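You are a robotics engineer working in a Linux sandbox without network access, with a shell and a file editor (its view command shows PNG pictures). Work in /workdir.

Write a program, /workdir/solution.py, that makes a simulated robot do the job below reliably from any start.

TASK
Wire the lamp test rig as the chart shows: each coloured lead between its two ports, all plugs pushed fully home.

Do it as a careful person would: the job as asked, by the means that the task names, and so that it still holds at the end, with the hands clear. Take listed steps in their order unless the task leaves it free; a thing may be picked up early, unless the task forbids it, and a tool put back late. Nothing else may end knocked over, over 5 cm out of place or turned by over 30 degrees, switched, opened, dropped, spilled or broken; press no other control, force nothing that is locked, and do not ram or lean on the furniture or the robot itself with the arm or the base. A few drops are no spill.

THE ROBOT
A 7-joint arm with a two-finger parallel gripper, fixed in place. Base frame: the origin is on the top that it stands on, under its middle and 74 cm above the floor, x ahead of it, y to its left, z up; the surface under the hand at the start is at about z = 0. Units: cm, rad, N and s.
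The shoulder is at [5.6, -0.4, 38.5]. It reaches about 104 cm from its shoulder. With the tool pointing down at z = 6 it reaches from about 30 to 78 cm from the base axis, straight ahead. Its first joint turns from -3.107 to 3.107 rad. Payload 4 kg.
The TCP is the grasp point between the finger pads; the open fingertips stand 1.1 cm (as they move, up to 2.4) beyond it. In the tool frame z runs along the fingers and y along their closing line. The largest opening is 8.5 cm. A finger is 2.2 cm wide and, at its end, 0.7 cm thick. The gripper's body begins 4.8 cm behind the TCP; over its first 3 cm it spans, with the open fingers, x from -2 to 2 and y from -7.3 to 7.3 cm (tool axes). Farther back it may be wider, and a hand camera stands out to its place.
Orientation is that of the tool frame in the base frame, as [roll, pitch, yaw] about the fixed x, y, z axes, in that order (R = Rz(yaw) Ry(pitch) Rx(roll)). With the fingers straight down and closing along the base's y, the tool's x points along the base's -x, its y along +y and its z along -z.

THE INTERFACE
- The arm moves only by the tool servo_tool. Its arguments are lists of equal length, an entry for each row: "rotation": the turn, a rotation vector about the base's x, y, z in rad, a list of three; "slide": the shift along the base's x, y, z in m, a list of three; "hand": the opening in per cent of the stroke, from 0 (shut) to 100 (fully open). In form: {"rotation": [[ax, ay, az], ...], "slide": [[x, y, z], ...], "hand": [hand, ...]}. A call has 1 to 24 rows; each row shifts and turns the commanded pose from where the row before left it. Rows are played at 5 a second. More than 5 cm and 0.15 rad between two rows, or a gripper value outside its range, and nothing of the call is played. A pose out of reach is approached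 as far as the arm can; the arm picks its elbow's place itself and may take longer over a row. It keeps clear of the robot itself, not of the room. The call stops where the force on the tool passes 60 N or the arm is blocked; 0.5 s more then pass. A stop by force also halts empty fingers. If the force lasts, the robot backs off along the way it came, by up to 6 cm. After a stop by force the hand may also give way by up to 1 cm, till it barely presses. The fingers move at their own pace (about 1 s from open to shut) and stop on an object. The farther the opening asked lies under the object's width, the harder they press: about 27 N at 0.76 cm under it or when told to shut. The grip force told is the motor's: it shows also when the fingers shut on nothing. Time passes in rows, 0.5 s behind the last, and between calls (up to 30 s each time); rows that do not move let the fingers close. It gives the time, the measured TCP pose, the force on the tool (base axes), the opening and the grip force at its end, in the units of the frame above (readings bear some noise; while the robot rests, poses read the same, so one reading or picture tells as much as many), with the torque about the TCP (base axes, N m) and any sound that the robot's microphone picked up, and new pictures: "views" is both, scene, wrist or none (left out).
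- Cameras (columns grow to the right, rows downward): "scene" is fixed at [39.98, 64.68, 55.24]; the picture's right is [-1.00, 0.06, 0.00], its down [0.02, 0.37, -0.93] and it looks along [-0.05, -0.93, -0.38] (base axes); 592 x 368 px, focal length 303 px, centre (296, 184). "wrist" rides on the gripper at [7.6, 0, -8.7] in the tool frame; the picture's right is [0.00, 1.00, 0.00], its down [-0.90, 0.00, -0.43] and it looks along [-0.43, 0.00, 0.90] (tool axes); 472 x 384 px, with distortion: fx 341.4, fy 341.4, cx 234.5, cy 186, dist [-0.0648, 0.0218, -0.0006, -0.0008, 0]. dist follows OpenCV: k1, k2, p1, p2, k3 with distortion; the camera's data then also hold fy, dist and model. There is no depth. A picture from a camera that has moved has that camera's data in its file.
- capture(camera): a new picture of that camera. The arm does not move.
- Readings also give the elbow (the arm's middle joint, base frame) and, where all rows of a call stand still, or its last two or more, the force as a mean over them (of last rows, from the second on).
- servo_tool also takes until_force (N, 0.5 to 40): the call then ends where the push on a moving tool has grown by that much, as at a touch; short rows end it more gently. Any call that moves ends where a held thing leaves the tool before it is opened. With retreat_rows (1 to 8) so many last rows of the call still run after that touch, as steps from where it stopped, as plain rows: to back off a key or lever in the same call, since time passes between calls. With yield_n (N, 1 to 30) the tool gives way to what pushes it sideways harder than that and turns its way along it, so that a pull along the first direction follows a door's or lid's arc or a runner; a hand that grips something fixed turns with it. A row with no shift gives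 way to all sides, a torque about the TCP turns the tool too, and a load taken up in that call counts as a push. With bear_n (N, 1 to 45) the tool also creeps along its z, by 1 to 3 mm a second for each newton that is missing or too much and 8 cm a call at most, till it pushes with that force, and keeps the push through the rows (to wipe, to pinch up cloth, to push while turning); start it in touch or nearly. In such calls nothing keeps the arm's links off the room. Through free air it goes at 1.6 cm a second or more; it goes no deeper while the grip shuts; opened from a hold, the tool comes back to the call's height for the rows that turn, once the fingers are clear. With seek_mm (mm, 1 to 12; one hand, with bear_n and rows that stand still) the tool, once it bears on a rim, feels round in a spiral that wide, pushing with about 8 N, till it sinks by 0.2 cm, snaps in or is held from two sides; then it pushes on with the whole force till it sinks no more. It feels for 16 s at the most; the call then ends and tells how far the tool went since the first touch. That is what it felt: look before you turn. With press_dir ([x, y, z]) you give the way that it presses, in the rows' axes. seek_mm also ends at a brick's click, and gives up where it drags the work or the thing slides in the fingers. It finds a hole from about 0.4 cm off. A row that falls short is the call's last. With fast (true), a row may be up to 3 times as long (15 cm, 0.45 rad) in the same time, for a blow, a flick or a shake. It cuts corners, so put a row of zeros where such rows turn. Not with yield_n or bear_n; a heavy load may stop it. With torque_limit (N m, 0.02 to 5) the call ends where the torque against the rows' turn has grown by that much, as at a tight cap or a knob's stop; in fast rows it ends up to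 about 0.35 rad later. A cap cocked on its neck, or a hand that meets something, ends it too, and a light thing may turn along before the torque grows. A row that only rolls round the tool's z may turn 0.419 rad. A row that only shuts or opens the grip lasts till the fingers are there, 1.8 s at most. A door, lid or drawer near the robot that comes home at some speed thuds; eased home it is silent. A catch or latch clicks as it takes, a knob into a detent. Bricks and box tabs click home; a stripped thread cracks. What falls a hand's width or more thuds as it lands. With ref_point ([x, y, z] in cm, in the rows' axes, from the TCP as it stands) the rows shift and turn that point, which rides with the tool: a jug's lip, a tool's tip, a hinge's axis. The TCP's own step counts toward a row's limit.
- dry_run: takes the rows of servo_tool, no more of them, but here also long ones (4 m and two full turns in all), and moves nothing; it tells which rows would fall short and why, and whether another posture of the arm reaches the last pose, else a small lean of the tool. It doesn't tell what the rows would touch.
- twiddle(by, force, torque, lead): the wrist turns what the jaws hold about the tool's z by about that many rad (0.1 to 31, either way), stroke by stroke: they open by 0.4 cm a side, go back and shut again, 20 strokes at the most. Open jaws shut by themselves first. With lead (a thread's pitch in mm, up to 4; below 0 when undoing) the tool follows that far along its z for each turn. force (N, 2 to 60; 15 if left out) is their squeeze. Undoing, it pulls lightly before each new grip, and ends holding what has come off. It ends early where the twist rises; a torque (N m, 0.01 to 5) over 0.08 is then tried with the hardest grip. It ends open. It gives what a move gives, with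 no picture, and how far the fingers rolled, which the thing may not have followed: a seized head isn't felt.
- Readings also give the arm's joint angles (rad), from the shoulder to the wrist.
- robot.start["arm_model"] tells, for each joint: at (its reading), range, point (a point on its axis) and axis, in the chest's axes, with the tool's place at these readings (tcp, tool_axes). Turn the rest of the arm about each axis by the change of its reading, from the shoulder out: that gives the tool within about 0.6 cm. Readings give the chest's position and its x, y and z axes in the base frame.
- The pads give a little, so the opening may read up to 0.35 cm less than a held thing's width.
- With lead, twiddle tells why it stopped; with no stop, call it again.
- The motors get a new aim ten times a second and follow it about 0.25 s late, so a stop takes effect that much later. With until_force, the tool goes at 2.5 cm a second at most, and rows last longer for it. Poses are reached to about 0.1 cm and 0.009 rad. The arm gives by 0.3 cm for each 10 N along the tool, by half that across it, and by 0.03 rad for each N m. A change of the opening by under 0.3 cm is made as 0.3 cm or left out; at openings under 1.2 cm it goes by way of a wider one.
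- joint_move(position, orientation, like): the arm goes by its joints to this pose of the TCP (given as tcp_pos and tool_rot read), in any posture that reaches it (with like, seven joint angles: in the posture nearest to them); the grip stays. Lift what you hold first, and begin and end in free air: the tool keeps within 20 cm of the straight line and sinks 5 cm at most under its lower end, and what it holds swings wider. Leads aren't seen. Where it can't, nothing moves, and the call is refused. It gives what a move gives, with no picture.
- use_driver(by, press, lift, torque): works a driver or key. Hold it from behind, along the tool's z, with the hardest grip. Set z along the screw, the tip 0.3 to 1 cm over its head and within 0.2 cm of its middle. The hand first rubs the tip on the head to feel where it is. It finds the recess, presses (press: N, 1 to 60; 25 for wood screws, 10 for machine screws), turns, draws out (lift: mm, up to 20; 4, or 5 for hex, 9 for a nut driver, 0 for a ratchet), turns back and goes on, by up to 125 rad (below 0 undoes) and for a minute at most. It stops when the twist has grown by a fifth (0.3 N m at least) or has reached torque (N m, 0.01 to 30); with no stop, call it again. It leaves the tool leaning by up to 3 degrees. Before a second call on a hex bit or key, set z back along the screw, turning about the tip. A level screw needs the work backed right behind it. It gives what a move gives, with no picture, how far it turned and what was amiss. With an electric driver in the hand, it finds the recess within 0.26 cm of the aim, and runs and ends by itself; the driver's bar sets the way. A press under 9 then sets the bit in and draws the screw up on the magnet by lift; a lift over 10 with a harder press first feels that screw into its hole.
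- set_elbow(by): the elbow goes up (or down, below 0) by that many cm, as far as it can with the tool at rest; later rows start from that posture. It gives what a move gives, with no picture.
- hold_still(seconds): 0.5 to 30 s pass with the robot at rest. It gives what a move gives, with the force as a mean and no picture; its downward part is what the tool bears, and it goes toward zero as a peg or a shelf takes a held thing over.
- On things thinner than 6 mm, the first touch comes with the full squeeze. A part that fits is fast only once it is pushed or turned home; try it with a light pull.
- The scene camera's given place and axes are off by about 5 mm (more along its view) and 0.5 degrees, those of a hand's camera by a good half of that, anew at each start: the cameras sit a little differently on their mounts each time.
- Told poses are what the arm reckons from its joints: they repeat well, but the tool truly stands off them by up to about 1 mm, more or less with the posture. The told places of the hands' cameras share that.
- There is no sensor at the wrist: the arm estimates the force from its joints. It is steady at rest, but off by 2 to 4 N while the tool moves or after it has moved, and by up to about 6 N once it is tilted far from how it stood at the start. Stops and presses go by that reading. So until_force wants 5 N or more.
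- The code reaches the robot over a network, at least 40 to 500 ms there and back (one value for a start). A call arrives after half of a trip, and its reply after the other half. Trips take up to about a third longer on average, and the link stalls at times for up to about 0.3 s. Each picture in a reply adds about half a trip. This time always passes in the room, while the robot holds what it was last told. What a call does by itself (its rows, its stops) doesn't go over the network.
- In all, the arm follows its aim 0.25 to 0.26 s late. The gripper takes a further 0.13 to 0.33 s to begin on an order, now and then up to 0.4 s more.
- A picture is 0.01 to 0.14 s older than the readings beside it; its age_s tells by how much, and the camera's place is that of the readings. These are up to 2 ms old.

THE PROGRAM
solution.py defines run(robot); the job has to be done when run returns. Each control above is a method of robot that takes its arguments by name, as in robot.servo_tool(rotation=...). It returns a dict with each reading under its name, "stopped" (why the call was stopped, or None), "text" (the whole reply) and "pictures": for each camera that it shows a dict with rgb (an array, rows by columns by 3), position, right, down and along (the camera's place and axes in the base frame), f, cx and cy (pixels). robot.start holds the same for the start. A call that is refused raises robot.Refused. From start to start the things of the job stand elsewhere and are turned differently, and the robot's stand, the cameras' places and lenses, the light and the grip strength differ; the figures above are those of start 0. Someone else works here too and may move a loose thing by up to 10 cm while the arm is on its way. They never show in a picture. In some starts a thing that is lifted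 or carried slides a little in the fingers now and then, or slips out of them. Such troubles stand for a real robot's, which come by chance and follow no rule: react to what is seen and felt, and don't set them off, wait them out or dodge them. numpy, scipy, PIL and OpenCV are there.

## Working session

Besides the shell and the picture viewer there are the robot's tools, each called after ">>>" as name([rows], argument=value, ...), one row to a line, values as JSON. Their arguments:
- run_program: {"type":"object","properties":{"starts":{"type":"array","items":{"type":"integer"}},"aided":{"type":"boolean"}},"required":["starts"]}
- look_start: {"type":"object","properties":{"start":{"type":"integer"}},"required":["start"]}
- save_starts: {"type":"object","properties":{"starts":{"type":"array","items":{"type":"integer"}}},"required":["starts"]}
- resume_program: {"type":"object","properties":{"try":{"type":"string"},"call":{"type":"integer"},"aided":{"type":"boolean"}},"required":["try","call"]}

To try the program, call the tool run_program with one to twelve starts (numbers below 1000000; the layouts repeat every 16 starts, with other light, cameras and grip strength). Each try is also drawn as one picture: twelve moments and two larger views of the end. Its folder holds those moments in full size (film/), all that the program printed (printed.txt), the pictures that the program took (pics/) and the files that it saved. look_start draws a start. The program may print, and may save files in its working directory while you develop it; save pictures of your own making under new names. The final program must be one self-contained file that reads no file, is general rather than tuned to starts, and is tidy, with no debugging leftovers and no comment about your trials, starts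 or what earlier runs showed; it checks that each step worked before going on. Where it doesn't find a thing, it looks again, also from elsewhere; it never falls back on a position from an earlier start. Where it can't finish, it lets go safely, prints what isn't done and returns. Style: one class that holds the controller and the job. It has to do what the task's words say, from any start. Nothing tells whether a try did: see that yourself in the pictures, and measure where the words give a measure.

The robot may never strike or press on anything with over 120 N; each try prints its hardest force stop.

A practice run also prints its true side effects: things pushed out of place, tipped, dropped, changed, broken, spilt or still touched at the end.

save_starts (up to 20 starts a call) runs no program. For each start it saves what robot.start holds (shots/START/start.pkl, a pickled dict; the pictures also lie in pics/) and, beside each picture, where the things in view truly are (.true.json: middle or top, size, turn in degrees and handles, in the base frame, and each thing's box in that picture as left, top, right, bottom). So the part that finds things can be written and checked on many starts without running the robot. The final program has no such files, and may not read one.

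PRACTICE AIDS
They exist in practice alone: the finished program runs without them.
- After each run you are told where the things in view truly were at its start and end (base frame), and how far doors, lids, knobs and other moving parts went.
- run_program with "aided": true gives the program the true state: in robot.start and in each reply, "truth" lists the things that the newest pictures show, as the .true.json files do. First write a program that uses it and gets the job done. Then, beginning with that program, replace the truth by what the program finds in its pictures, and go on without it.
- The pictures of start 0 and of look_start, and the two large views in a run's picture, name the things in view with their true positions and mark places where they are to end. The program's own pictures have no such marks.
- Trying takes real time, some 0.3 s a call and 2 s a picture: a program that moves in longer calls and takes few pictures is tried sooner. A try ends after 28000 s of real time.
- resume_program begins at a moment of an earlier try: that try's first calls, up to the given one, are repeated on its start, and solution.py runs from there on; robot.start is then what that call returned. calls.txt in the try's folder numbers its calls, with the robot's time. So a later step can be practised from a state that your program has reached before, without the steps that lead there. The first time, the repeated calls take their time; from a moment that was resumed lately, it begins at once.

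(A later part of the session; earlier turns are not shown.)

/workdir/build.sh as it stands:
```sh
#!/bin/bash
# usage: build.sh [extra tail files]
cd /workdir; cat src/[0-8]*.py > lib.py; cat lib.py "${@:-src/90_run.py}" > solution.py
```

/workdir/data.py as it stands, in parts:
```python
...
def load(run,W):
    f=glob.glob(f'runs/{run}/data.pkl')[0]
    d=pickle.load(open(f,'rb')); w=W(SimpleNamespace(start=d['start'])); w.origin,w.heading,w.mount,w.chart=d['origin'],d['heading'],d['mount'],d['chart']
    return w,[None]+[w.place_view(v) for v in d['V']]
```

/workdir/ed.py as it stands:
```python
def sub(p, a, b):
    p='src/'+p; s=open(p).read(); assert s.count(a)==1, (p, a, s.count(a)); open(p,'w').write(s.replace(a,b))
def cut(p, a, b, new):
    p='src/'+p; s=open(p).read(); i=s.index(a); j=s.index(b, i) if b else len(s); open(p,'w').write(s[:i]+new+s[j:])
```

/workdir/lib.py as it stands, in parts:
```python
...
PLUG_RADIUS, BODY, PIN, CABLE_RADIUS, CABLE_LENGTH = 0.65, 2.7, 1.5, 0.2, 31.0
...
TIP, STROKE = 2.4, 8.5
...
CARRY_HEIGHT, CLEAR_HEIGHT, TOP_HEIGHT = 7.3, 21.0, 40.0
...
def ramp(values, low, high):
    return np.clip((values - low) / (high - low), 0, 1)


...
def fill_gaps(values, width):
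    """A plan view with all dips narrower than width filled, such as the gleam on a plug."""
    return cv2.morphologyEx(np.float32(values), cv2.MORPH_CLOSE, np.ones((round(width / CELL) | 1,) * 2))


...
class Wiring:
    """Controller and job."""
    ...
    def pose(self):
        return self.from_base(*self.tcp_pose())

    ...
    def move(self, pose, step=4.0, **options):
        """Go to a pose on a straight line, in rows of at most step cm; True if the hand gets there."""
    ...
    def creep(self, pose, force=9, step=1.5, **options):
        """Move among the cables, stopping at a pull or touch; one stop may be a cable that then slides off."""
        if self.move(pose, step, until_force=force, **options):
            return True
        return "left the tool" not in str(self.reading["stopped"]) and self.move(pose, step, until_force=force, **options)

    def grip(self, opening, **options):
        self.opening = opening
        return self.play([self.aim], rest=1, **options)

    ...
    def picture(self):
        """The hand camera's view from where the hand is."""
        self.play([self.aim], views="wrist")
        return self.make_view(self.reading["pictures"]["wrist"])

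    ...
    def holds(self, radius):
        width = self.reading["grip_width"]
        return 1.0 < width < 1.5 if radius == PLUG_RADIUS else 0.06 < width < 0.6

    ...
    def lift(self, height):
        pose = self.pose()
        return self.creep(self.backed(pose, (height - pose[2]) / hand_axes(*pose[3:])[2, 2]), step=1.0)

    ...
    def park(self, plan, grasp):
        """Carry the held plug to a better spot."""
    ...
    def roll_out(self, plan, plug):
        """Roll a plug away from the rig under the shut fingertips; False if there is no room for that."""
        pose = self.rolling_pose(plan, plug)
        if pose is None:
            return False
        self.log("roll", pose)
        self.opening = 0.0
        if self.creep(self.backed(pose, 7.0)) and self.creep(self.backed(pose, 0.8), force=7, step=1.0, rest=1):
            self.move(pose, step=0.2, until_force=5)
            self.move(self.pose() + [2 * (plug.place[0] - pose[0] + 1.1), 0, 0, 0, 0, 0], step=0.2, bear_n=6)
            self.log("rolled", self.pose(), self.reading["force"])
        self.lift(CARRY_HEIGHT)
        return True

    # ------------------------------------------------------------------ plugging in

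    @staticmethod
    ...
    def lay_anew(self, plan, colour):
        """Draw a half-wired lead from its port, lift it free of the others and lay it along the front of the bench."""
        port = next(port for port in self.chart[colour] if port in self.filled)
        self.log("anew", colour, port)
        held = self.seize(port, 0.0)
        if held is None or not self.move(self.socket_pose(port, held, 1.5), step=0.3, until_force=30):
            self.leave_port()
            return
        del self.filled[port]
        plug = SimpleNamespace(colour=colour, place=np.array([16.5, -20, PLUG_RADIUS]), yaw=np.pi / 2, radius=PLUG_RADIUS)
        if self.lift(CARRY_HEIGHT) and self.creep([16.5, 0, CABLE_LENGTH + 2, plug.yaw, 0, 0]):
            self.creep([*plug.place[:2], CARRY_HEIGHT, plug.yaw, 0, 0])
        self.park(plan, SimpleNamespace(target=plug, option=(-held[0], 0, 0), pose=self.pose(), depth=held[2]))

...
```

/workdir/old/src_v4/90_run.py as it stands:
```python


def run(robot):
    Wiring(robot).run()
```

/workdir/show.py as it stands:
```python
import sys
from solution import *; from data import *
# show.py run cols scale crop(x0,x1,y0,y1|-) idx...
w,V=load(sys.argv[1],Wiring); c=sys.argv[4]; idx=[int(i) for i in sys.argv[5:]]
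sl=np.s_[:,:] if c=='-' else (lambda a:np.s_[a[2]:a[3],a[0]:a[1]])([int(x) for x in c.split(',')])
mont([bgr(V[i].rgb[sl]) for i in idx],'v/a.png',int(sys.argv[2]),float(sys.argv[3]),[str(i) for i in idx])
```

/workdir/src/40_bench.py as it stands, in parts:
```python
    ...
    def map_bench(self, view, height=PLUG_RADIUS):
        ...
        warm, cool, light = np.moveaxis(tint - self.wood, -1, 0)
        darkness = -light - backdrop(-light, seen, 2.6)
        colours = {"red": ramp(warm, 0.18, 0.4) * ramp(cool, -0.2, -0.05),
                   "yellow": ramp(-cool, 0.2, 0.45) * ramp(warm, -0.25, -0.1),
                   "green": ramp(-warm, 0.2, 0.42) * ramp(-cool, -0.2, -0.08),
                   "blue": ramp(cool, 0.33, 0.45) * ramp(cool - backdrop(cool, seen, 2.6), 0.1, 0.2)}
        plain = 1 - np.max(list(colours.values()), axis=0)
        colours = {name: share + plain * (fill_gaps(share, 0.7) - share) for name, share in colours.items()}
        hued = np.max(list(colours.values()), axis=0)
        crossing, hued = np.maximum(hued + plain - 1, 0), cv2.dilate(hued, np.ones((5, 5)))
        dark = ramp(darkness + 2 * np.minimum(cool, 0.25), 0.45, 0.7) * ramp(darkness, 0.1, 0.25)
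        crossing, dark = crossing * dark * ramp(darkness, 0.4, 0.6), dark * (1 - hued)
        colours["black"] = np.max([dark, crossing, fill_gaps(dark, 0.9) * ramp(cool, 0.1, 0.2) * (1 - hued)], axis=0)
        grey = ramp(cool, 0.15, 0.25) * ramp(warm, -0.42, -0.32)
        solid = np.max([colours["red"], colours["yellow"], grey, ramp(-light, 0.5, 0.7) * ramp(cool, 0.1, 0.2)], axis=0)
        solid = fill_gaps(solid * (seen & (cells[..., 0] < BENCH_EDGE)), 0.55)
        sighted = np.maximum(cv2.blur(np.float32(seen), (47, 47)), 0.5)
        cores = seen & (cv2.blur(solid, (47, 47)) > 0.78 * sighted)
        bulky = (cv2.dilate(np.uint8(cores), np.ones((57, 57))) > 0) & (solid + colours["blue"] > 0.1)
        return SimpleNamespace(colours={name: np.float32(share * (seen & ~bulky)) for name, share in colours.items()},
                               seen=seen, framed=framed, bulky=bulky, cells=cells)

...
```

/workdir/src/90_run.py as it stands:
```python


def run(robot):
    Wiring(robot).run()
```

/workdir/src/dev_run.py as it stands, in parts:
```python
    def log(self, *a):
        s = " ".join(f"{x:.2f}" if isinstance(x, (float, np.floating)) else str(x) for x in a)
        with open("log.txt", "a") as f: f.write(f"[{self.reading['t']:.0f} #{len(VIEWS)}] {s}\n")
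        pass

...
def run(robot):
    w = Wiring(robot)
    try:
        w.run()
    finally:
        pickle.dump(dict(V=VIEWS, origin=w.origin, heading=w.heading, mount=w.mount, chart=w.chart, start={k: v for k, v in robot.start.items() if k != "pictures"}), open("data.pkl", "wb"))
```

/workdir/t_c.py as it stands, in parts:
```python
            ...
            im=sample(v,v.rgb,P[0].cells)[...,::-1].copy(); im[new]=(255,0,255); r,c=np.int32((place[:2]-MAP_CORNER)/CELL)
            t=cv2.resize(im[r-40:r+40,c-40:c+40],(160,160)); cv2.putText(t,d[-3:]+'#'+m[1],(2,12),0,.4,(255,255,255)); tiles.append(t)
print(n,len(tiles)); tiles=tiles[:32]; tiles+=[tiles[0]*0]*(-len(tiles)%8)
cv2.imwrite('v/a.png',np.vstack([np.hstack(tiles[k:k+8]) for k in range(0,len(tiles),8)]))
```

View /workdir/v/a.png

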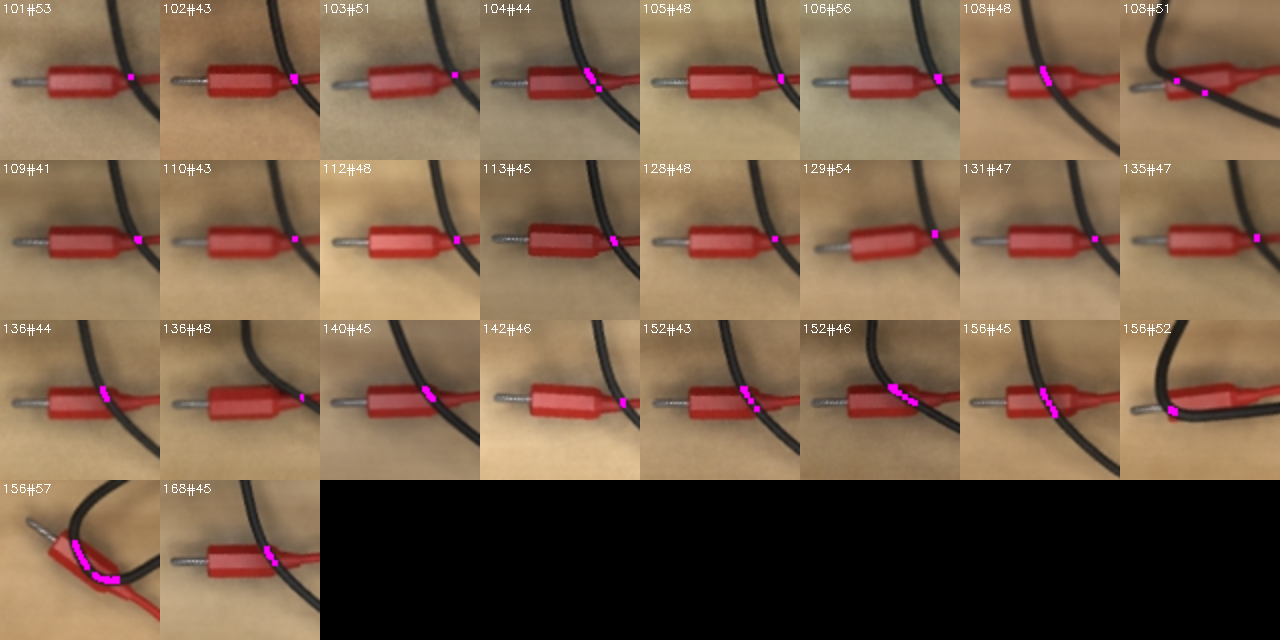

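```bash
cd /workdir && python - <<'EOF'
from ed import *
cut('40_bench.py', '        hued = np.max(list(colours.values()), axis=0)', '        grey = ramp', '''        hued = np.max(list(colours.values()), axis=0)
        dark = ramp(darkness + 2 * np.minimum(cool, 0.25), 0.45, 0.7) * ramp(darkness, 0.1, 0.25)
        crossing = cv2.dilate((hued + plain - 1) * dark * ramp(darkness, 0.4, 0.6), np.ones((3, 3)))
        bare = 1 - cv2.dilate(hued, np.ones((5, 5)))
        colours["black"] = np.max([crossing, dark * bare, fill_gaps(dark * bare, 0.9) * ramp(cool, 0.1, 0.2) * bare], axis=0)
''')
EOF
./build.sh src/dev_run.py && python t_b.py 036_start156 43,44,red,0 46,47,red,0 50,51,red,0; sed -i 's/tiles=tiles\[:32\]/tiles=tiles[:56]/; s/(160,160)/(140,140)/' t_c.py; python t_c.py
```

```text
43,44,red,0 [ 10.52301662 -14.39645546   0.65      ] 1.6284073464102065 [-1.7   0.    0.    0.    2.3   0.08]
46,47,red,0 [ 10.45169003 -14.55092467   0.65      ] 1.7084073464102083 None
50,51,red,0 [ 11.38898541 -16.30146306   0.65      ] 1.7084073464102083 None
354 41
```

View /workdir/v/a.png

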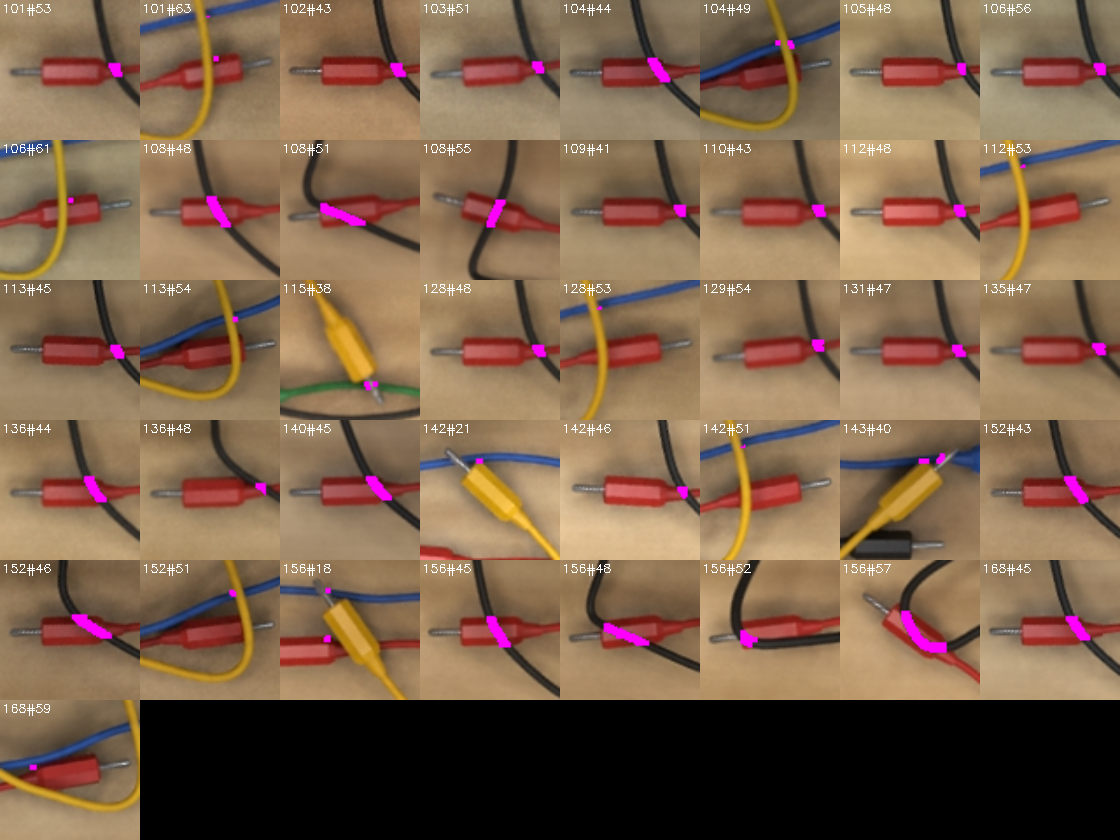

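```bash
cd /workdir && python - <<'EOF'
import pickle
D=pickle.load(open('runs/036_start156/data.pkl','rb'))
s=open('src/dev_run.py').read()
s=s.replace('''    w = Wiring(robot)
    try:
        w.run()''',f'''    for k, v in {dict((k,D['start'][k]) for k in ('arm_model','chest position'))!r}.items(): robot.start.setdefault(k, v)
    w = Wiring(robot)
    w.origin, w.heading, w.mount = np.array({D['origin'].tolist()}), {float(D['heading'])}, np.array({D['mount'].tolist()})
    w.opening = 2.3
    try:
        experiment(w)''')
open('src/dev_shed.py','w').write(s)
EOF
cat > src/dev_x.py <<'EOF'

def experiment(w):
    w.log("at", w.pose(), w.reading["force"]); w.picture()
    v = w.robot.capture(camera="scene"); cv2.imwrite("scene0.png", np.asarray(v["pictures"]["scene"]["rgb"])[..., ::-1])
    p = w.pose()
    w.creep([p[0] - 2, p[1] + 2, 6, *p[3:]]); w.log("low", w.pose(), w.reading["force"]); w.picture()
    w.grip(0.0); w.picture()
    ok = w.creep([p[0] - 2, p[1] + 2, 18, *p[3:]], force=7); w.log("up", ok, w.pose(), w.reading["force"]); w.picture()
EOF
./build.sh src/dev_shed.py src/dev_x.py
```

```text
(no output)
```

>>> resume_program(try="036_start156", call=311)

```text
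start 156: the program ran to its end; ended at 838 s after 9 calls; force stops 0; side effects: black test lead is still touched; picture: runs/037_start156/film.png
truly, at the start (base frame, cm): red test lead middle [43.4, 32.8, 0.3]; red banana plug middle [56.3, 20.0, 0.7], turned 45.0 degrees; red banana plug middle [30.5, 45.6, 0.7], turned 44.0 degrees; yellow test lead middle [39.6, 26.8, 0.3]; yellow banana plug middle [52.0, 13.5, 0.7], turned -128.0 degrees; yellow banana plug middle [27.2, 40.0, 0.7], turned 10.0 degrees; green test lead middle [50.6, 36.8, 0.3]; green banana plug middle [62.8, 23.4, 0.7], turned 20.0 degrees; green banana plug middle [38.3, 50.2, 0.7], turned -9.0 degrees; blue test lead middle [46.9, 25.4, 0.3]; blue banana plug middle [60.1, 13.0, 0.7], turned -122.0 degrees; blue banana plug middle [33.7, 37.9, 0.7], turned -123.0 degrees; black test lead middle [50.7, 30.1, 0.3]; black banana plug middle [63.2, 16.9, 0.7], turned 21.0 degrees; black banana plug middle [38.1, 43.2, 0.7], turned -8.0 degrees; address label middle [58.7, -8.5, 7.5], turned 135.0 degrees
truly, at the end (base frame, cm): red test lead middle [52.2, 30.7, 0.4]; red banana plug middle [59.2, 15.7, 0.7], turned 5.0 degrees; red banana plug middle [36.8, 37.6, 0.7], turned -97.0 degrees; yellow test lead middle [45.9, 30.1, 2.1]; yellow banana plug middle [44.0, 19.0, 4.2], turned -139.0 degrees; yellow banana plug middle [34.5, 28.5, 4.2], turned -39.0 degrees; green test lead middle [50.6, 36.8, 0.3]; green banana plug middle [62.9, 23.4, 0.7], turned 26.0 degrees; green banana plug middle [38.3, 50.2, 0.7], turned 16.0 degrees; blue test lead middle [39.0, 35.1, 3.0]; blue banana plug middle [40.8, 22.3, 4.2], turned -52.0 degrees; blue banana plug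 middle [25.3, 37.7, 4.2], turned 134.0 degrees; black test lead middle [48.9, 21.3, 13.2]; black banana plug middle [51.8, 15.9, 10.1], turned 23.0 degrees; black banana plug middle [38.0, 25.2, 4.3], turned -156.0 degrees; copper wire reel middle [69.6, 12.5, 1.6], turned 135.0 degrees
```

```bash
cd /workdir && cut -c1-190 runs/037_start156/log.txt; python show.py 037_start156 4 0.7 - 1 2 3 4; python - <<'EOF'
import cv2,numpy as np,glob
a=cv2.imread('/workdir/v/a.png'); s=cv2.imread('/workdir/runs/037_start156/scene0.png'); f=cv2.imread('/workdir/runs/037_start156/film.png')[600:1000,:640]
s=np.hstack([cv2.resize(s,(a.shape[1]-640,400)),f]); cv2.imwrite('/workdir/v/a.png',np.vstack([a,s]))
EOF
```

```text
[821 #0] at [  9.61 -17.28  12.25   0.98   0.04   0.03] [-7.1, 3.2, -7.0]
[826 #1] low [  7.66 -15.6    6.16   0.98   0.04   0.03] [-0.2, -0.9, -1.3]
[835 #3]    STOP stopped in row 7: the force on the tool changed by as much as was asked; the commanded pos [  7.44 -14.94  14.34   0.99   0.04   0.03] [-4.0, 1.9, -3.5]
[836 #3]    STOP stopped in row 2: the force on the tool changed by as much as was asked; the commanded pos [  7.25 -14.32  15.2    0.99   0.04   0.04] [-4.1, 3.5, -5.3]
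[836 #3] up False [  7.25 -14.32  15.2    0.99   0.04   0.04] [-4.1, 3.5, -5.3]
```

View /workdir/v/a.png

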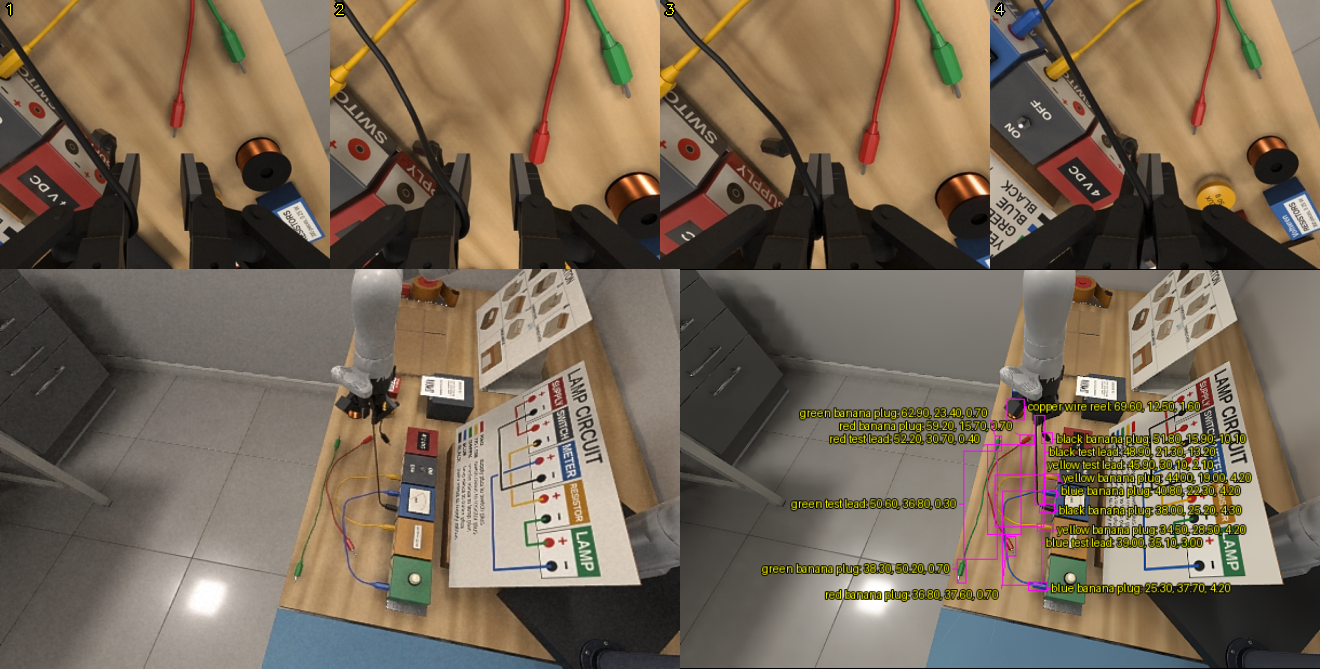

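```bash
cd /workdir && cat > src/dev_x.py <<'EOF'

def experiment(w):
    p = w.pose()
    for turn, opening in ((0, STROKE), (-1.5, STROKE), (1.5, STROKE)):
        w.creep([p[0] - 1, p[1] + 2, 8, p[3], 0, 0]); w.grip(opening)
        w.creep([p[0] - 1, p[1] + 2, 8, p[3] + turn, 0, 0]); w.log("low", w.pose(), w.reading["force"]); w.picture()
        ok = w.move([p[0] - 1, p[1] + 2, 21, p[3] + turn, 0, 0], 1.5, until_force=7); w.log("up", ok, w.pose(), w.reading["force"]); w.picture()
        if ok: break
EOF
./build.sh src/dev_shed.py src/dev_x.py
```

```text
(no output)
```

>>> resume_program(try="036_start156", call=311)

```text
start 156: the program ran to its end; ended at 861 s after 18 calls; force stops 0; side effects: black test lead is still touched; picture: runs/038_start156/film.png
truly, at the start (base frame, cm): red test lead middle [43.4, 32.8, 0.3]; red banana plug middle [56.3, 20.0, 0.7], turned 45.0 degrees; red banana plug middle [30.5, 45.6, 0.7], turned 44.0 degrees; yellow test lead middle [39.6, 26.8, 0.3]; yellow banana plug middle [52.0, 13.5, 0.7], turned -128.0 degrees; yellow banana plug middle [27.2, 40.0, 0.7], turned 10.0 degrees; green test lead middle [50.6, 36.8, 0.3]; green banana plug middle [62.8, 23.4, 0.7], turned 20.0 degrees; green banana plug middle [38.3, 50.2, 0.7], turned -9.0 degrees; blue test lead middle [46.9, 25.4, 0.3]; blue banana plug middle [60.1, 13.0, 0.7], turned -122.0 degrees; blue banana plug middle [33.7, 37.9, 0.7], turned -123.0 degrees; black test lead middle [50.7, 30.1, 0.3]; black banana plug middle [63.2, 16.9, 0.7], turned 21.0 degrees; black banana plug middle [38.1, 43.2, 0.7], turned -8.0 degrees; address label middle [58.7, -8.5, 7.5], turned 135.0 degrees
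truly, at the end (base frame, cm): red test lead middle [52.2, 30.7, 0.4]; red banana plug middle [59.2, 15.7, 0.7], turned 5.0 degrees; red banana plug middle [36.8, 37.6, 0.7], turned -97.0 degrees; yellow test lead middle [45.9, 30.1, 2.1]; yellow banana plug middle [44.0, 19.0, 4.2], turned -139.0 degrees; yellow banana plug middle [34.5, 28.5, 4.2], turned -39.0 degrees; green test lead middle [50.6, 36.8, 0.3]; green banana plug middle [62.9, 23.4, 0.7], turned 26.0 degrees; green banana plug middle [38.3, 50.2, 0.7], turned 16.0 degrees; blue test lead middle [39.0, 35.1, 3.0]; blue banana plug middle [40.8, 22.3, 4.2], turned -52.0 degrees; blue banana plug middle [25.3, 37.7, 4.2], turned 134.0 degrees; black test lead middle [50.4, 19.3, 11.1]; black banana plug middle [58.0, 12.6, 7.3], turned 61.0 degrees; black banana plug middle [38.0, 25.2, 4.3], turned 161.0 degrees; copper wire reel middle [69.6, 12.5, 1.6], turned 135.0 degrees
```

```bash
cd /workdir && cut -c1-190 runs/038_start156/log.txt; python show.py 038_start156 4 0.7 - $(seq 1 $(grep -c "low\|up" runs/038_start156/log.txt))
```

```text
[827 #0] low [  8.61 -15.31   7.9    0.98  -0.    -0.  ] [-0.7, 1.3, -2.1]
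[832 #1]    STOP stopped in row 7: the force on the tool changed by as much as was asked; the commanded pos [  8.59 -14.81  16.02   0.98   0.01  -0.01] [-5.2, 1.9, -4.9]
[832 #1] up False [  8.59 -14.81  16.02   0.98   0.01  -0.01] [-5.2, 1.9, -4.9]
[842 #2] low [  8.75 -15.32   8.06  -0.52   0.     0.01] [-2.5, 0.6, -1.2]
[847 #3]    STOP stopped in row 5: the force on the tool changed by as much as was asked; the commanded pos [  8.18 -14.71  13.69  -0.5    0.01  -0.01] [-3.6, 1.3, -3.5]
[847 #3] up False [  8.18 -14.71  13.69  -0.5    0.01  -0.01] [-3.6, 1.3, -3.5]
[856 #4] low [  8.58 -15.19   7.92   2.49  -0.    -0.  ] [-1.5, 1.4, -3.3]
[860 #5]    STOP stopped in row 4: the force on the tool changed by as much as was asked; the commanded pos [  8.58 -14.3   11.31   2.48  -0.01  -0.01] [-3.4, 4.0, -3.3]
[860 #5] up False [  8.58 -14.3   11.31   2.48  -0.01  -0.01] [-3.4, 4.0, -3.3]
```

View /workdir/v/a.png

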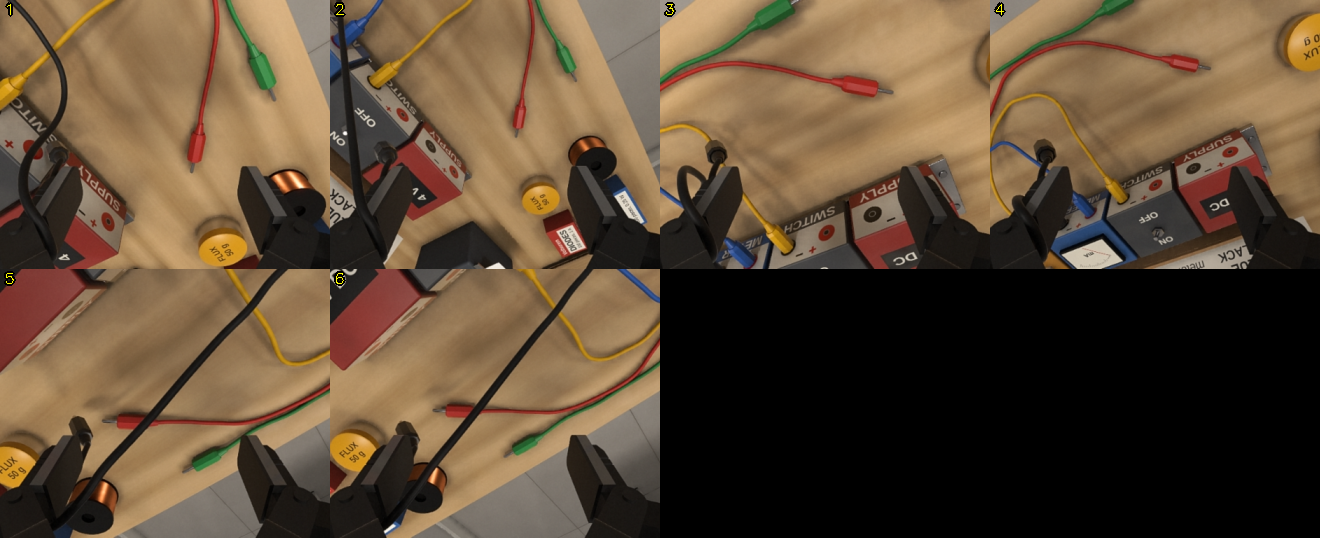

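```bash
cd /workdir && python - <<'EOF'
from ed import *
cut('70_insert.py', '        if self.lift(CARRY_HEIGHT) and self.creep([16.5, 0', '        self.park(plan, SimpleNamespace(target=plug', '''        self.lift(CARRY_HEIGHT)
        for place in ((14, -5, CABLE_LENGTH + 7), (16.5, 0, CABLE_LENGTH + 2), (*plug.place[:2], CARRY_HEIGHT)):
            if self.holds(PLUG_RADIUS):
                self.creep([*place, plug.yaw, 0, 0])
''')
EOF
./build.sh src/dev_run.py; sed -n '/def lay_anew/,/def inspect/p' lib.py
```

```text
    def lay_anew(self, plan, colour):
        """Draw a half-wired lead from its port, lift it free of the others and lay it along the front of the bench."""
        port = next(port for port in self.chart[colour] if port in self.filled)
        self.log("anew", colour, port)
        held = self.seize(port, 0.0)
        if held is None or not self.move(self.socket_pose(port, held, 1.5), step=0.3, until_force=30):
            self.leave_port()
            return
        del self.filled[port]
        plug = SimpleNamespace(colour=colour, place=np.array([16.5, -20, PLUG_RADIUS]), yaw=np.pi / 2, radius=PLUG_RADIUS)
        self.lift(CARRY_HEIGHT)
        for place in ((14, -5, CABLE_LENGTH + 7), (16.5, 0, CABLE_LENGTH + 2), (*plug.place[:2], CARRY_HEIGHT)):
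            if self.holds(PLUG_RADIUS):
                self.creep([*place, plug.yaw, 0, 0])
        self.park(plan, SimpleNamespace(target=plug, option=(-held[0], 0, 0), pose=self.pose(), depth=held[2]))

    def inspect(self, ports):
```

>>> run_program(starts=[184,172,145,159,132,151,144,200])

```text
start 184: the program ran to its end; ended at 1564 s after 584 calls; force stops 0; side effects: none; picture: runs/039_start184/film.png
truly, at the start (base frame, cm): red test lead middle [15.7, 60.9, 0.3]; red banana plug middle [28.6, 48.1, 0.7], turned 45.0 degrees; red banana plug middle [2.8, 73.6, 0.7], turned 44.0 degrees; yellow test lead middle [14.1, 52.3, 0.3]; yellow banana plug middle [27.0, 39.5, 0.7], turned -126.0 degrees; yellow banana plug middle [1.2, 65.1, 0.7], turned 12.0 degrees; green test lead middle [21.2, 66.6, 0.3]; green banana plug middle [33.9, 53.7, 0.7], turned 22.0 degrees; green banana plug middle [8.5, 79.6, 0.7], turned -7.0 degrees; blue test lead middle [19.5, 55.2, 0.3]; blue banana plug middle [32.4, 42.4, 0.7], turned -115.0 degrees; blue banana plug middle [6.6, 68.0, 0.7], turned -124.0 degrees; black test lead middle [19.6, 62.2, 0.3]; black banana plug middle [32.6, 49.6, 0.7], turned 23.0 degrees; black banana plug middle [6.6, 74.9, 0.7], turned -6.0 degrees; wiring chart middle [-8.4, 36.2, 15.4], turned 139.0 degrees
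truly, at the end (base frame, cm): red test lead middle [28.6, 47.9, 3.0]; red banana plug middle [24.9, 38.1, 4.2], turned -45.0 degrees; red banana plug middle [18.7, 44.3, 4.2], turned -45.0 degrees; yellow test lead middle [17.7, 58.2, 2.0]; yellow banana plug middle [15.7, 47.3, 4.2], turned -47.0 degrees; yellow banana plug middle [6.2, 56.8, 4.2], turned -43.0 degrees; green test lead middle [8.8, 67.8, 2.3]; green banana plug middle [3.3, 59.7, 4.2], turned -172.0 degrees; green banana plug middle [0.0, 63.0, 4.2], turned 6.0 degrees; blue test lead middle [10.7, 63.5, 2.7]; blue banana plug middle [12.5, 50.5, 4.2], turned 163.0 degrees; blue banana plug middle [-3.0, 65.9, 4.2], turned 135.0 degrees; black test lead middle [22.9, 52.0, 3.4]; black banana plug middle [21.9, 41.1, 4.2], turned 114.0 degrees; black banana plug middle [9.6, 53.5, 4.2], turned -37.0 degrees; wiring chart middle [-8.4, 36.2, 15.4], turned 139.0 degrees
Done: all leads are wired as the chart shows, and all plugs are home.

start 172: the program ran to its end; ended at 914 s after 377 calls; force stops 0; side effects: none; picture: runs/039_start172/film.png
truly, at the start (base frame, cm): red test lead middle [43.4, 32.8, 0.3]; red banana plug middle [56.3, 20.0, 0.7], turned 45.0 degrees; red banana plug middle [30.5, 45.6, 0.7], turned 44.0 degrees; yellow test lead middle [39.6, 26.8, 0.3]; yellow banana plug middle [52.0, 13.5, 0.7], turned -128.0 degrees; yellow banana plug middle [27.2, 40.0, 0.7], turned 10.0 degrees; green test lead middle [50.6, 36.8, 0.3]; green banana plug middle [62.8, 23.4, 0.7], turned 20.0 degrees; green banana plug middle [38.3, 50.2, 0.7], turned -9.0 degrees; blue test lead middle [46.9, 25.4, 0.3]; blue banana plug middle [60.1, 13.0, 0.7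], turned -122.0 degrees; blue banana plug middle [33.7, 37.9, 0.7], turned -123.0 degrees; black test lead middle [50.7, 30.1, 0.3]; black banana plug middle [63.2, 16.9, 0.7], turned 21.0 degrees; black banana plug middle [38.1, 43.2, 0.7], turned -8.0 degrees; wiring chart middle [25.9, 5.9, 15.4], turned 134.0 degrees
truly, at the end (base frame, cm): red test lead middle [57.3, 19.6, 3.0]; red banana plug middle [53.2, 9.8, 4.2], turned -50.0 degrees; red banana plug middle [47.0, 16.0, 4.2], turned 118.0 degrees; yellow test lead middle [44.6, 29.0, 3.4]; yellow banana plug middle [44.0, 19.0, 4.2], turned 152.0 degrees; yellow banana plug middle [34.5, 28.5, 4.2], turned -40.0 degrees; green test lead middle [37.1, 39.5, 2.3]; green banana plug middle [31.6, 31.4, 4.2], turned -29.0 degrees; green banana plug middle [28.3, 34.7, 4.2], turned -7.0 degrees; blue test lead middle [38.9, 34.3, 2.1]; blue banana plug middle [40.8, 22.3, 4.2], turned -101.0 degrees; blue banana plug middle [25.3, 37.7, 4.2], turned 135.0 degrees; black test lead middle [49.9, 25.7, 4.2]; black banana plug middle [50.2, 12.8, 4.2], turned 107.0 degrees; black banana plug middle [37.8, 25.2, 4.2], turned 161.0 degrees; wiring chart middle [25.9, 5.9, 15.4], turned 134.0 degrees
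Done: all leads are wired as the chart shows, and all plugs are home.

start 145: the program ran to its end; ended at 1156 s after 492 calls; force stops 0; side effects: none; picture: runs/039_start145/film.png
truly, at the start (base frame, cm): red test lead middle [16.4, 60.0, 0.3]; red banana plug middle [29.2, 47.1, 0.7], turned 57.0 degrees; red banana plug middle [3.5, 72.8, 0.7], turned 51.0 degrees; yellow test lead middle [9.8, 56.2, 0.3]; yellow banana plug middle [22.2, 43.0, 0.7], turned -128.0 degrees; yellow banana plug middle [-2.6, 69.5, 0.7], turned 10.0 degrees; green test lead middle [22.0, 65.8, 0.3]; green banana plug middle [34.9, 53.0, 0.7], turned 23.0 degrees; green banana plug middle [9.0, 78.5, 0.7], turned -6.0 degrees; blue test lead middle [19.2, 52.5, 0.3]; blue banana plug middle [31.1, 38.9, 0.7], turned -128.0 degrees; blue banana plug middle [7.3, 66.2, 0.7], turned -129.0 degrees; black test lead middle [22.9, 60.0, 0.3]; black banana plug middle [35.9, 47.3, 0.7], turned 23.0 degrees; black banana plug middle [9.9, 72.7, 0.7], turned -6.0 degrees; wiring chart middle [-6.4, 35.4, 15.4], turned 131.0 degrees
truly, at the end (base frame, cm): red test lead middle [29.1, 47.2, 2.2]; red banana plug middle [24.9, 38.1, 4.2], turned -45.0 degrees; red banana plug middle [18.7, 44.3, 4.2], turned -92.0 degrees; yellow test lead middle [17.8, 58.2, 2.1]; yellow banana plug middle [15.7, 47.3, 4.2], turned -46.0 degrees; yellow banana plug middle [6.2, 56.8, 4.2], turned -43.0 degrees; green test lead middle [8.8, 67.8, 2.3]; green banana plug middle [3.3, 59.7, 4.2], turned -57.0 degrees; green banana plug middle [0.0, 63.0, 4.2], turned -25.0 degrees; blue test lead middle [10.7, 63.4, 2.7]; blue banana plug middle [12.5, 50.5, 4.2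], turned -56.0 degrees; blue banana plug middle [-3.0, 65.9, 4.2], turned 135.0 degrees; black test lead middle [22.1, 53.4, 2.6]; black banana plug middle [21.9, 41.1, 4.2], turned -45.0 degrees; black banana plug middle [9.5, 53.5, 4.2], turned 134.0 degrees; wiring chart middle [-6.4, 35.4, 15.4], turned 131.0 degrees
Done: all leads are wired as the chart shows, and all plugs are home.

start 159: the simulator could not run this start; take another

start 132: the program ran to its end; ended at 1368 s after 514 calls; force stops 0; side effects: none; picture: runs/039_start132/film.png
truly, at the start (base frame, cm): red test lead middle [54.6, 30.8, 0.4]; red banana plug middle [58.5, 13.2, 0.7], turned 33.0 degrees; red banana plug middle [54.0, 48.9, 0.7], turned -166.0 degrees; yellow test lead middle [47.9, 31.3, 0.4]; yellow banana plug middle [53.8, 14.5, 1.0], turned -14.0 degrees; yellow banana plug middle [46.4, 49.3, 0.7], turned -174.0 degrees; green test lead middle [62.1, 29.8, 0.3]; green banana plug middle [61.5, 11.6, 0.7], turned -26.0 degrees; green banana plug middle [62.6, 47.9, 0.7], turned -49.0 degrees; blue test lead middle [48.9, 23.7, 0.3]; blue banana plug middle [46.4, 5.8, 0.7], turned -167.0 degrees; blue banana plug middle [51.5, 41.7, 0.7], turned -154.0 degrees; black test lead middle [55.2, 23.9, 0.3]; black banana plug middle [52.9, 5.9, 0.7], turned -29.0 degrees; black banana plug middle [57.7, 41.9, 0.7], turned -32.0 degrees; copper wire reel middle [58.0, -0.4, 1.6], turned 90.0 degrees
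truly, at the end (base frame, cm): red test lead middle [48.3, 15.6, 7.5]; red banana plug middle [44.6, 9.3, 4.2], turned -103.0 degrees; red banana plug middle [44.6, 18.1, 4.2], turned 90.0 degrees; yellow test lead middle [53.1, 31.8, 2.5]; yellow banana plug middle [44.6, 22.3, 4.2], turned 141.0 degrees; yellow banana plug middle [44.6, 35.7, 4.2], turned 71.0 degrees; green test lead middle [54.2, 41.7, 2.3]; green banana plug middle [44.6, 39.9, 4.2], turned -147.0 degrees; green banana plug middle [44.6, 44.5, 4.2], turned 82.0 degrees; blue test lead middle [51.8, 36.3, 2.6]; blue banana plug middle [44.6, 26.9, 4.2], turned 91.0 degrees; blue banana plug middle [44.6, 48.7, 4.2], turned 90.0 degrees; black test lead middle [46.8, 20.3, 8.9]; black banana plug middle [44.6, 13.5, 4.2], turned 90.0 degrees; black banana plug middle [44.6, 31.1, 4.2], turned 101.0 degrees; wiring chart middle [20.1, 31.8, 15.4], turned 82.0 degrees
Done: all leads are wired as the chart shows, and all plugs are home.

start 151: the program ran to its end; ended at 896 s after 374 calls; force stops 0; side effects: none; picture: runs/039_start151/film.png
truly, at the start (base frame, cm): red test lead middle [14.2, 59.0, 0.3]; red banana plug middle [32.3, 59.0, 0.7], turned 102.0 degrees; red banana plug middle [-3.9, 59.0, 0.7], turned 96.0 degrees; yellow test lead middle [19.3, 51.2, 0.3]; yellow banana plug middle [37.4, 50.3, 0.7], turned -83.0 degrees; yellow banana plug middle [1.2, 52.1, 0.7], turned 54.0 degrees; green test lead middle [13.0, 65.9, 0.3]; green banana plug middle [31.1, 66.1, 0.7], turned 68.0 degrees; green banana plug middle [-5.2, 65.7, 0.7], turned 39.0 degrees; blue test lead middle [13.9, 55.1, 0.3]; blue banana plug middle [32.0, 55.1, 0.7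], turned -79.0 degrees; blue banana plug middle [-4.3, 55.2, 0.7], turned -80.0 degrees; black test lead middle [17.7, 62.1, 0.3]; black banana plug middle [35.9, 62.1, 0.7], turned 65.0 degrees; black banana plug middle [-0.5, 62.1, 0.7], turned 37.0 degrees; wiring chart middle [18.0, 30.3, 15.4], turned 180.0 degrees
truly, at the end (base frame, cm): red test lead middle [31.5, 59.2, 2.3]; red banana plug middle [35.7, 49.6, 4.2], turned 0.0 degrees; red banana plug middle [26.9, 49.6, 4.2], turned -7.0 degrees; yellow test lead middle [15.7, 58.1, 2.3]; yellow banana plug middle [22.7, 49.6, 4.2], turned -170.0 degrees; yellow banana plug middle [9.3, 49.6, 4.2], turned 8.0 degrees; green test lead middle [3.3, 59.2, 2.3]; green banana plug middle [5.1, 49.6, 4.2], turned -160.0 degrees; green banana plug middle [0.5, 49.6, 4.2], turned 173.0 degrees; blue test lead middle [8.8, 56.2, 2.3]; blue banana plug middle [18.1, 49.6, 4.2], turned 0.0 degrees; blue banana plug middle [-3.7, 49.6, 4.2], turned 180.0 degrees; black test lead middle [22.8, 58.2, 2.1]; black banana plug middle [31.5, 49.6, 4.2], turned -18.0 degrees; black banana plug middle [13.9, 49.6, 4.2], turned 28.0 degrees; wiring chart middle [18.0, 30.3, 15.4], turned 180.0 degrees
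Done: all leads are wired as the chart shows, and all plugs are home.

start 144: the program ran to its end; ended at 927 s after 355 calls; force stops 0; side effects: none; picture: runs/039_start144/film.png
truly, at the start (base frame, cm): red test lead middle [59.0, -14.2, 0.3]; red banana plug middle [59.0, -32.4, 0.7], turned 12.0 degrees; red banana plug middle [59.0, 3.9, 0.7], turned 6.0 degrees; yellow test lead middle [51.0, -17.0, 0.3]; yellow banana plug middle [51.5, -35.2, 0.7], turned -169.0 degrees; yellow banana plug middle [50.5, 1.1, 0.7], turned -32.0 degrees; green test lead middle [66.1, -13.1, 0.3]; green banana plug middle [66.5, -31.2, 0.7], turned -21.0 degrees; green banana plug middle [65.8, 5.0, 0.7], turned -51.0 degrees; blue test lead middle [55.5, -16.8, 0.3]; blue banana plug middle [55.6, -34.9, 0.7], turned -168.0 degrees; blue banana plug middle [55.4, 1.3, 0.7], turned -170.0 degrees; black test lead middle [64.1, -19.9, 0.3]; black banana plug middle [63.9, -38.0, 0.7], turned -23.0 degrees; black banana plug middle [64.2, -1.7, 0.7], turned -52.0 degrees; wiring chart middle [24.9, -17.9, 15.4], turned 95.0 degrees
truly, at the end (base frame, cm): red test lead middle [59.1, -31.6, 2.3]; red banana plug middle [49.5, -26.9, 4.2], turned 92.0 degrees; yellow test lead middle [58.5, -14.3, 3.1]; yellow banana plug middle [49.5, -22.7, 4.2], turned 90.0 degrees; yellow banana plug middle [49.6, -9.3, 4.2], turned 90.0 degrees; green test lead middle [59.2, -3.3, 2.3]; green banana plug middle [49.6, -5.1, 4.2], turned -156.0 degrees; green banana plug middle [49.6, -0.5, 4.2], turned 57.0 degrees; blue test lead middle [56.6, -8.7, 2.5]; blue banana plug middle [49.5, -18.1, 4.2], turned 106.0 degrees; blue banana plug middle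 [49.6, 3.7, 4.2], turned 90.0 degrees; black test lead middle [58.3, -22.8, 2.4]; black banana plug middle [49.6, -13.9, 4.2], turned 74.0 degrees; wiring chart middle [24.9, -17.9, 15.4], turned 95.0 degrees
Done: all leads are wired as the chart shows, and all plugs are home.

start 200: the program ran to its end; ended at 1362 s after 524 calls; force stops 0; side effects: none; picture: runs/039_start200/film.png
truly, at the start (base frame, cm): red test lead middle [15.7, 60.9, 0.3]; red banana plug middle [28.6, 48.1, 0.7], turned 45.0 degrees; red banana plug middle [2.8, 73.6, 0.7], turned 44.0 degrees; yellow test lead middle [14.1, 52.3, 0.3]; yellow banana plug middle [27.0, 39.5, 0.7], turned -126.0 degrees; yellow banana plug middle [1.2, 65.1, 0.7], turned 12.0 degrees; green test lead middle [21.2, 66.6, 0.3]; green banana plug middle [33.9, 53.7, 0.7], turned 22.0 degrees; green banana plug middle [8.5, 79.6, 0.7], turned -7.0 degrees; blue test lead middle [19.5, 55.2, 0.3]; blue banana plug middle [32.4, 42.4, 0.7], turned -115.0 degrees; blue banana plug middle [6.6, 68.0, 0.7], turned -124.0 degrees; black test lead middle [19.6, 62.2, 0.3]; black banana plug middle [32.6, 49.6, 0.7], turned 23.0 degrees; black banana plug middle [6.6, 74.9, 0.7], turned -6.0 degrees; resistor box middle [48.2, 33.5, 1.5], turned 138.0 degrees
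truly, at the end (base frame, cm): red test lead middle [29.1, 47.3, 2.6]; red banana plug middle [24.9, 38.1, 4.2], turned -45.0 degrees; red banana plug middle [18.7, 44.3, 4.2], turned -45.0 degrees; yellow test lead middle [17.9, 57.7, 2.0]; yellow banana plug middle [15.7, 47.3, 4.2], turned -49.0 degrees; yellow banana plug middle [6.2, 56.8, 4.2], turned -43.0 degrees; green test lead middle [8.8, 67.8, 2.2]; green banana plug middle [3.3, 59.7, 4.2], turned -61.0 degrees; green banana plug middle [0.0, 63.0, 4.2], turned 120.0 degrees; blue test lead middle [10.6, 63.5, 2.5]; blue banana plug middle [12.5, 50.5, 4.2], turned -58.0 degrees; blue banana plug middle [-3.0, 65.9, 4.2], turned 135.0 degrees; black test lead middle [22.0, 53.4, 2.4]; black banana plug middle [21.9, 41.1, 4.2], turned -136.0 degrees; black banana plug middle [9.5, 53.5, 4.2], turned 130.0 degrees; wiring chart middle [-8.4, 36.2, 15.4], turned 139.0 degrees
Done: all leads are wired as the chart shows, and all plugs are home.
```

```bash
cd /workdir; python sm.py '039_*' | cut -c1-220
```

```text
039_start132 home [-1.42 -0.    0.01] [0.04 0.03 0.04] margin 1.01 yel3 
  #16 yel6(3,21,-1.1;0.88) pull 
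  #18 yel6(10,15,-0.8;0.84) park yel6 blu4 blu9 
  #36 bla5(15,13,-1.7;0.87) stop( the held thing left th 15,12,7.3) dropped [14.81 11.92  7.34 -1.71  0.04 - absent 5 gaps {5: 0.72} bla5 bla1 red0 
  #57 red2(11,9,-1.4;0.77) pull 
  #59 red2(11,7,-1.5;0.84) pull stop(F 14,-12,2.1) stop(F 14,-12,2.0) 
  #61 red2(12,5,-1.5;0.78) pull stop(F 14,-9,2.0) stop(F 14,-9,2.0) 
  #63 red2(12,4,-1.4;0.72) pull 
  #65 red2(17,-3,-2.8;0.89) park 
  #68 red2(15,-1,2.8;0.90) OK stop(F 3,-11,15.5) stop(F 3,-11,15.6) snagged gre8 
  #78 gre7(18,-12,1.7;0.87) OK gaps {3: -0.03, 6: -0.03, 4: -0.0, 9: -0 reseat 5 0.18 <21:18/1.45 24:21/1.46 27:24/1.47> MISS gaps {3: -0.0, 6: -0.0, 4: 0.03, 9: -0.0 
  filled 10 t=1368
039_start144 home [-1.4  -0.02  0.04] [0.02 0.03 0.02] margin 0.87 
  #11 yel6(2,17,-1.5;0.86) roll [ 1.41 16.88  1.51  0.    0.3   0.  rolled [ 4.95 16.92  1.05  0.    0.3   0 yel6 yel3 blu4 
  #28 blu9(7,19,-1.6;0.90) stop(F 3,20,3.8) OK red0 bla5 
  #43 red2(11,9,-1.4;0.79) park bla1 red2 gre8 
  #62 gre7(18,-12,1.7;0.87) OK gaps {6: -0.03, 3: -0.03, 4: -0.03, 9: 0 
  filled 10 t=926
039_start145 home [-1.47 -0.02 -0.06] [0.06 0.03 0.07] margin 0.81 yel6 
  #16 yel3(2,-17,0.9;0.82) pull yel3 blu4 blu9 red0 bla5 bla1 
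  #57 gre8(18,20,-1.5;0.88) park gre8 
  #71 gre7(19,-11,1.8;0.87) OK gaps {6: -0.03, 3: -0.03, 4: -0.03, 9: - anew red 0 park stop(F 14,-19,0.3) red0 
  #94 red2(17,7,-1.6;0.87) OK gaps {6: -0.0, 3: -0.0, 4: -0.0, 9: -0.0 
  filled 10 t=1156
039_start151 home [-1.42 -0.    0.04] [0.05 0.04 0.03] margin 1.0 yel6 
  #16 yel3(2,-21,1.2;0.80) pull 
  #18 yel3(7,-13,0.6;0.86) park yel3 blu4 blu9 red0 bla5 bla1 
  #51 red2(11,8,-1.4;0.78) park stop(F 15,-1,0.8) red2 gre8 
  #65 gre7(17,-12,1.7;0.87) stop(F 3,11,3.7) OK gaps {6: -0.03, 3: -0.0, 4: -0.0, 9: -0. 
  filled 10 t=896
039_start172 home [-1.4  -0.01  0.02] [0.03 0.03 0.06] margin 0.95 yel6 
  #16 yel3(2,-18,1.0;0.79) pull 
  #18 yel3(9,-12,0.6;0.83) stop(F 8,-13,1.0) park 
  #21 yel3(7,-11,0.6;0.83) stop(F 3,-7,4.0) OK blu4 blu9 red0 bla5 bla1 
  #51 red2(11,8,-1.3;0.89) park red2 gre8 
  #65 gre7(17,-12,1.7;0.87) stop(F 3,11,3.7) OK gaps {6: -0.06, 3: -0.0, 4: -0.03, 9: -0 
  filled 10 t=914
039_start184 home [-1.43 -0.03  0.01] [0.04 0.04 0.04] margin 0.86 yel3 
  #17 yel6(2,17,-1.0;0.85) pull yel6 blu4 blu9 red0 bla5 bla1 
  #58 gre8(19,21,-1.5;0.87) pull gre8 
  #68 red2(11,8,-1.4;0.68) pull take failed 0.03 0.00 no take 
  #70 red2(11,8,-1.4;0.69) pull take failed 0.02 0.00 no take 
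  #72 red2(11,8,-1.4;0.68) pull take failed 0.00 0.00 no take 
  #74 red2(11,8,-1.4;0.69) pull 
  #76 red2(11,8,-1.4;0.70) pull stop(F 12,-1,0.4) stop(F 12,-2,2.1) stop(F 12,-2,2.0) stop(F 12,-1,0.8) 
  #78 red2(11,8,-1.4;0.71) pull stop(F 13,-11,11.6) stop(F 12,-11,12.8) snagged stop(F 12,-11,13.1) stop(F 11,-11,13.6) snagged anew red 0 park gre7 red0 
  #94 red2(18,4,-1.3;0.89) OK gaps {3: -0.03, 6: -0.03, 4: -0.03, 9: 0 reseat 1 0.15 <18:15/1.47 21:18/1.47 24:22/1.48> MISS gaps {3: -0.03, 6: -0.03, 4: -0.03, 9: - 
  filled 10 t=1564
039_start200 home [-1.41  0.    0.  ] [0.06 0.03 0.09] margin 0.93 yel3 
  #16 yel6(3,17,-0.9;0.86) pull stop(F 13,10,0.6) yel6 blu4 blu9 red0 bla5 bla1 
  #48 red2(11,9,-1.3;0.72) pull take failed 0.07 0.00 no take 
  #50 red2(11,9,-1.4;0.72) pull take failed 0.05 0.00 no take 
  #52 red2(11,8,-1.4;0.71) pull take failed -0.01 0.00 no take 
  #54 red2(11,8,-1.4;0.71) pull take failed 0.02 0.00 no take 
  #56 red2(11,8,-1.4;0.71) pull take failed 0.07 0.04 no take 
  #58 red2(11,8,-1.4;0.72) pull take failed 0.05 0.00 no take anew red 0 park red0 
  #66 red2(17,6,-1.6;0.83) park red2 
  #75 gre8(19,21,-1.5;0.87) pull 
  #77 gre8(15,14,-2.1;0.88) park gre8 
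  #85 gre7(19,-11,1.8;0.87) OK gaps {3: -0.0, 6: -0.0, 4: -0.03, 9: -0. 
  filled 10 t=1362
```

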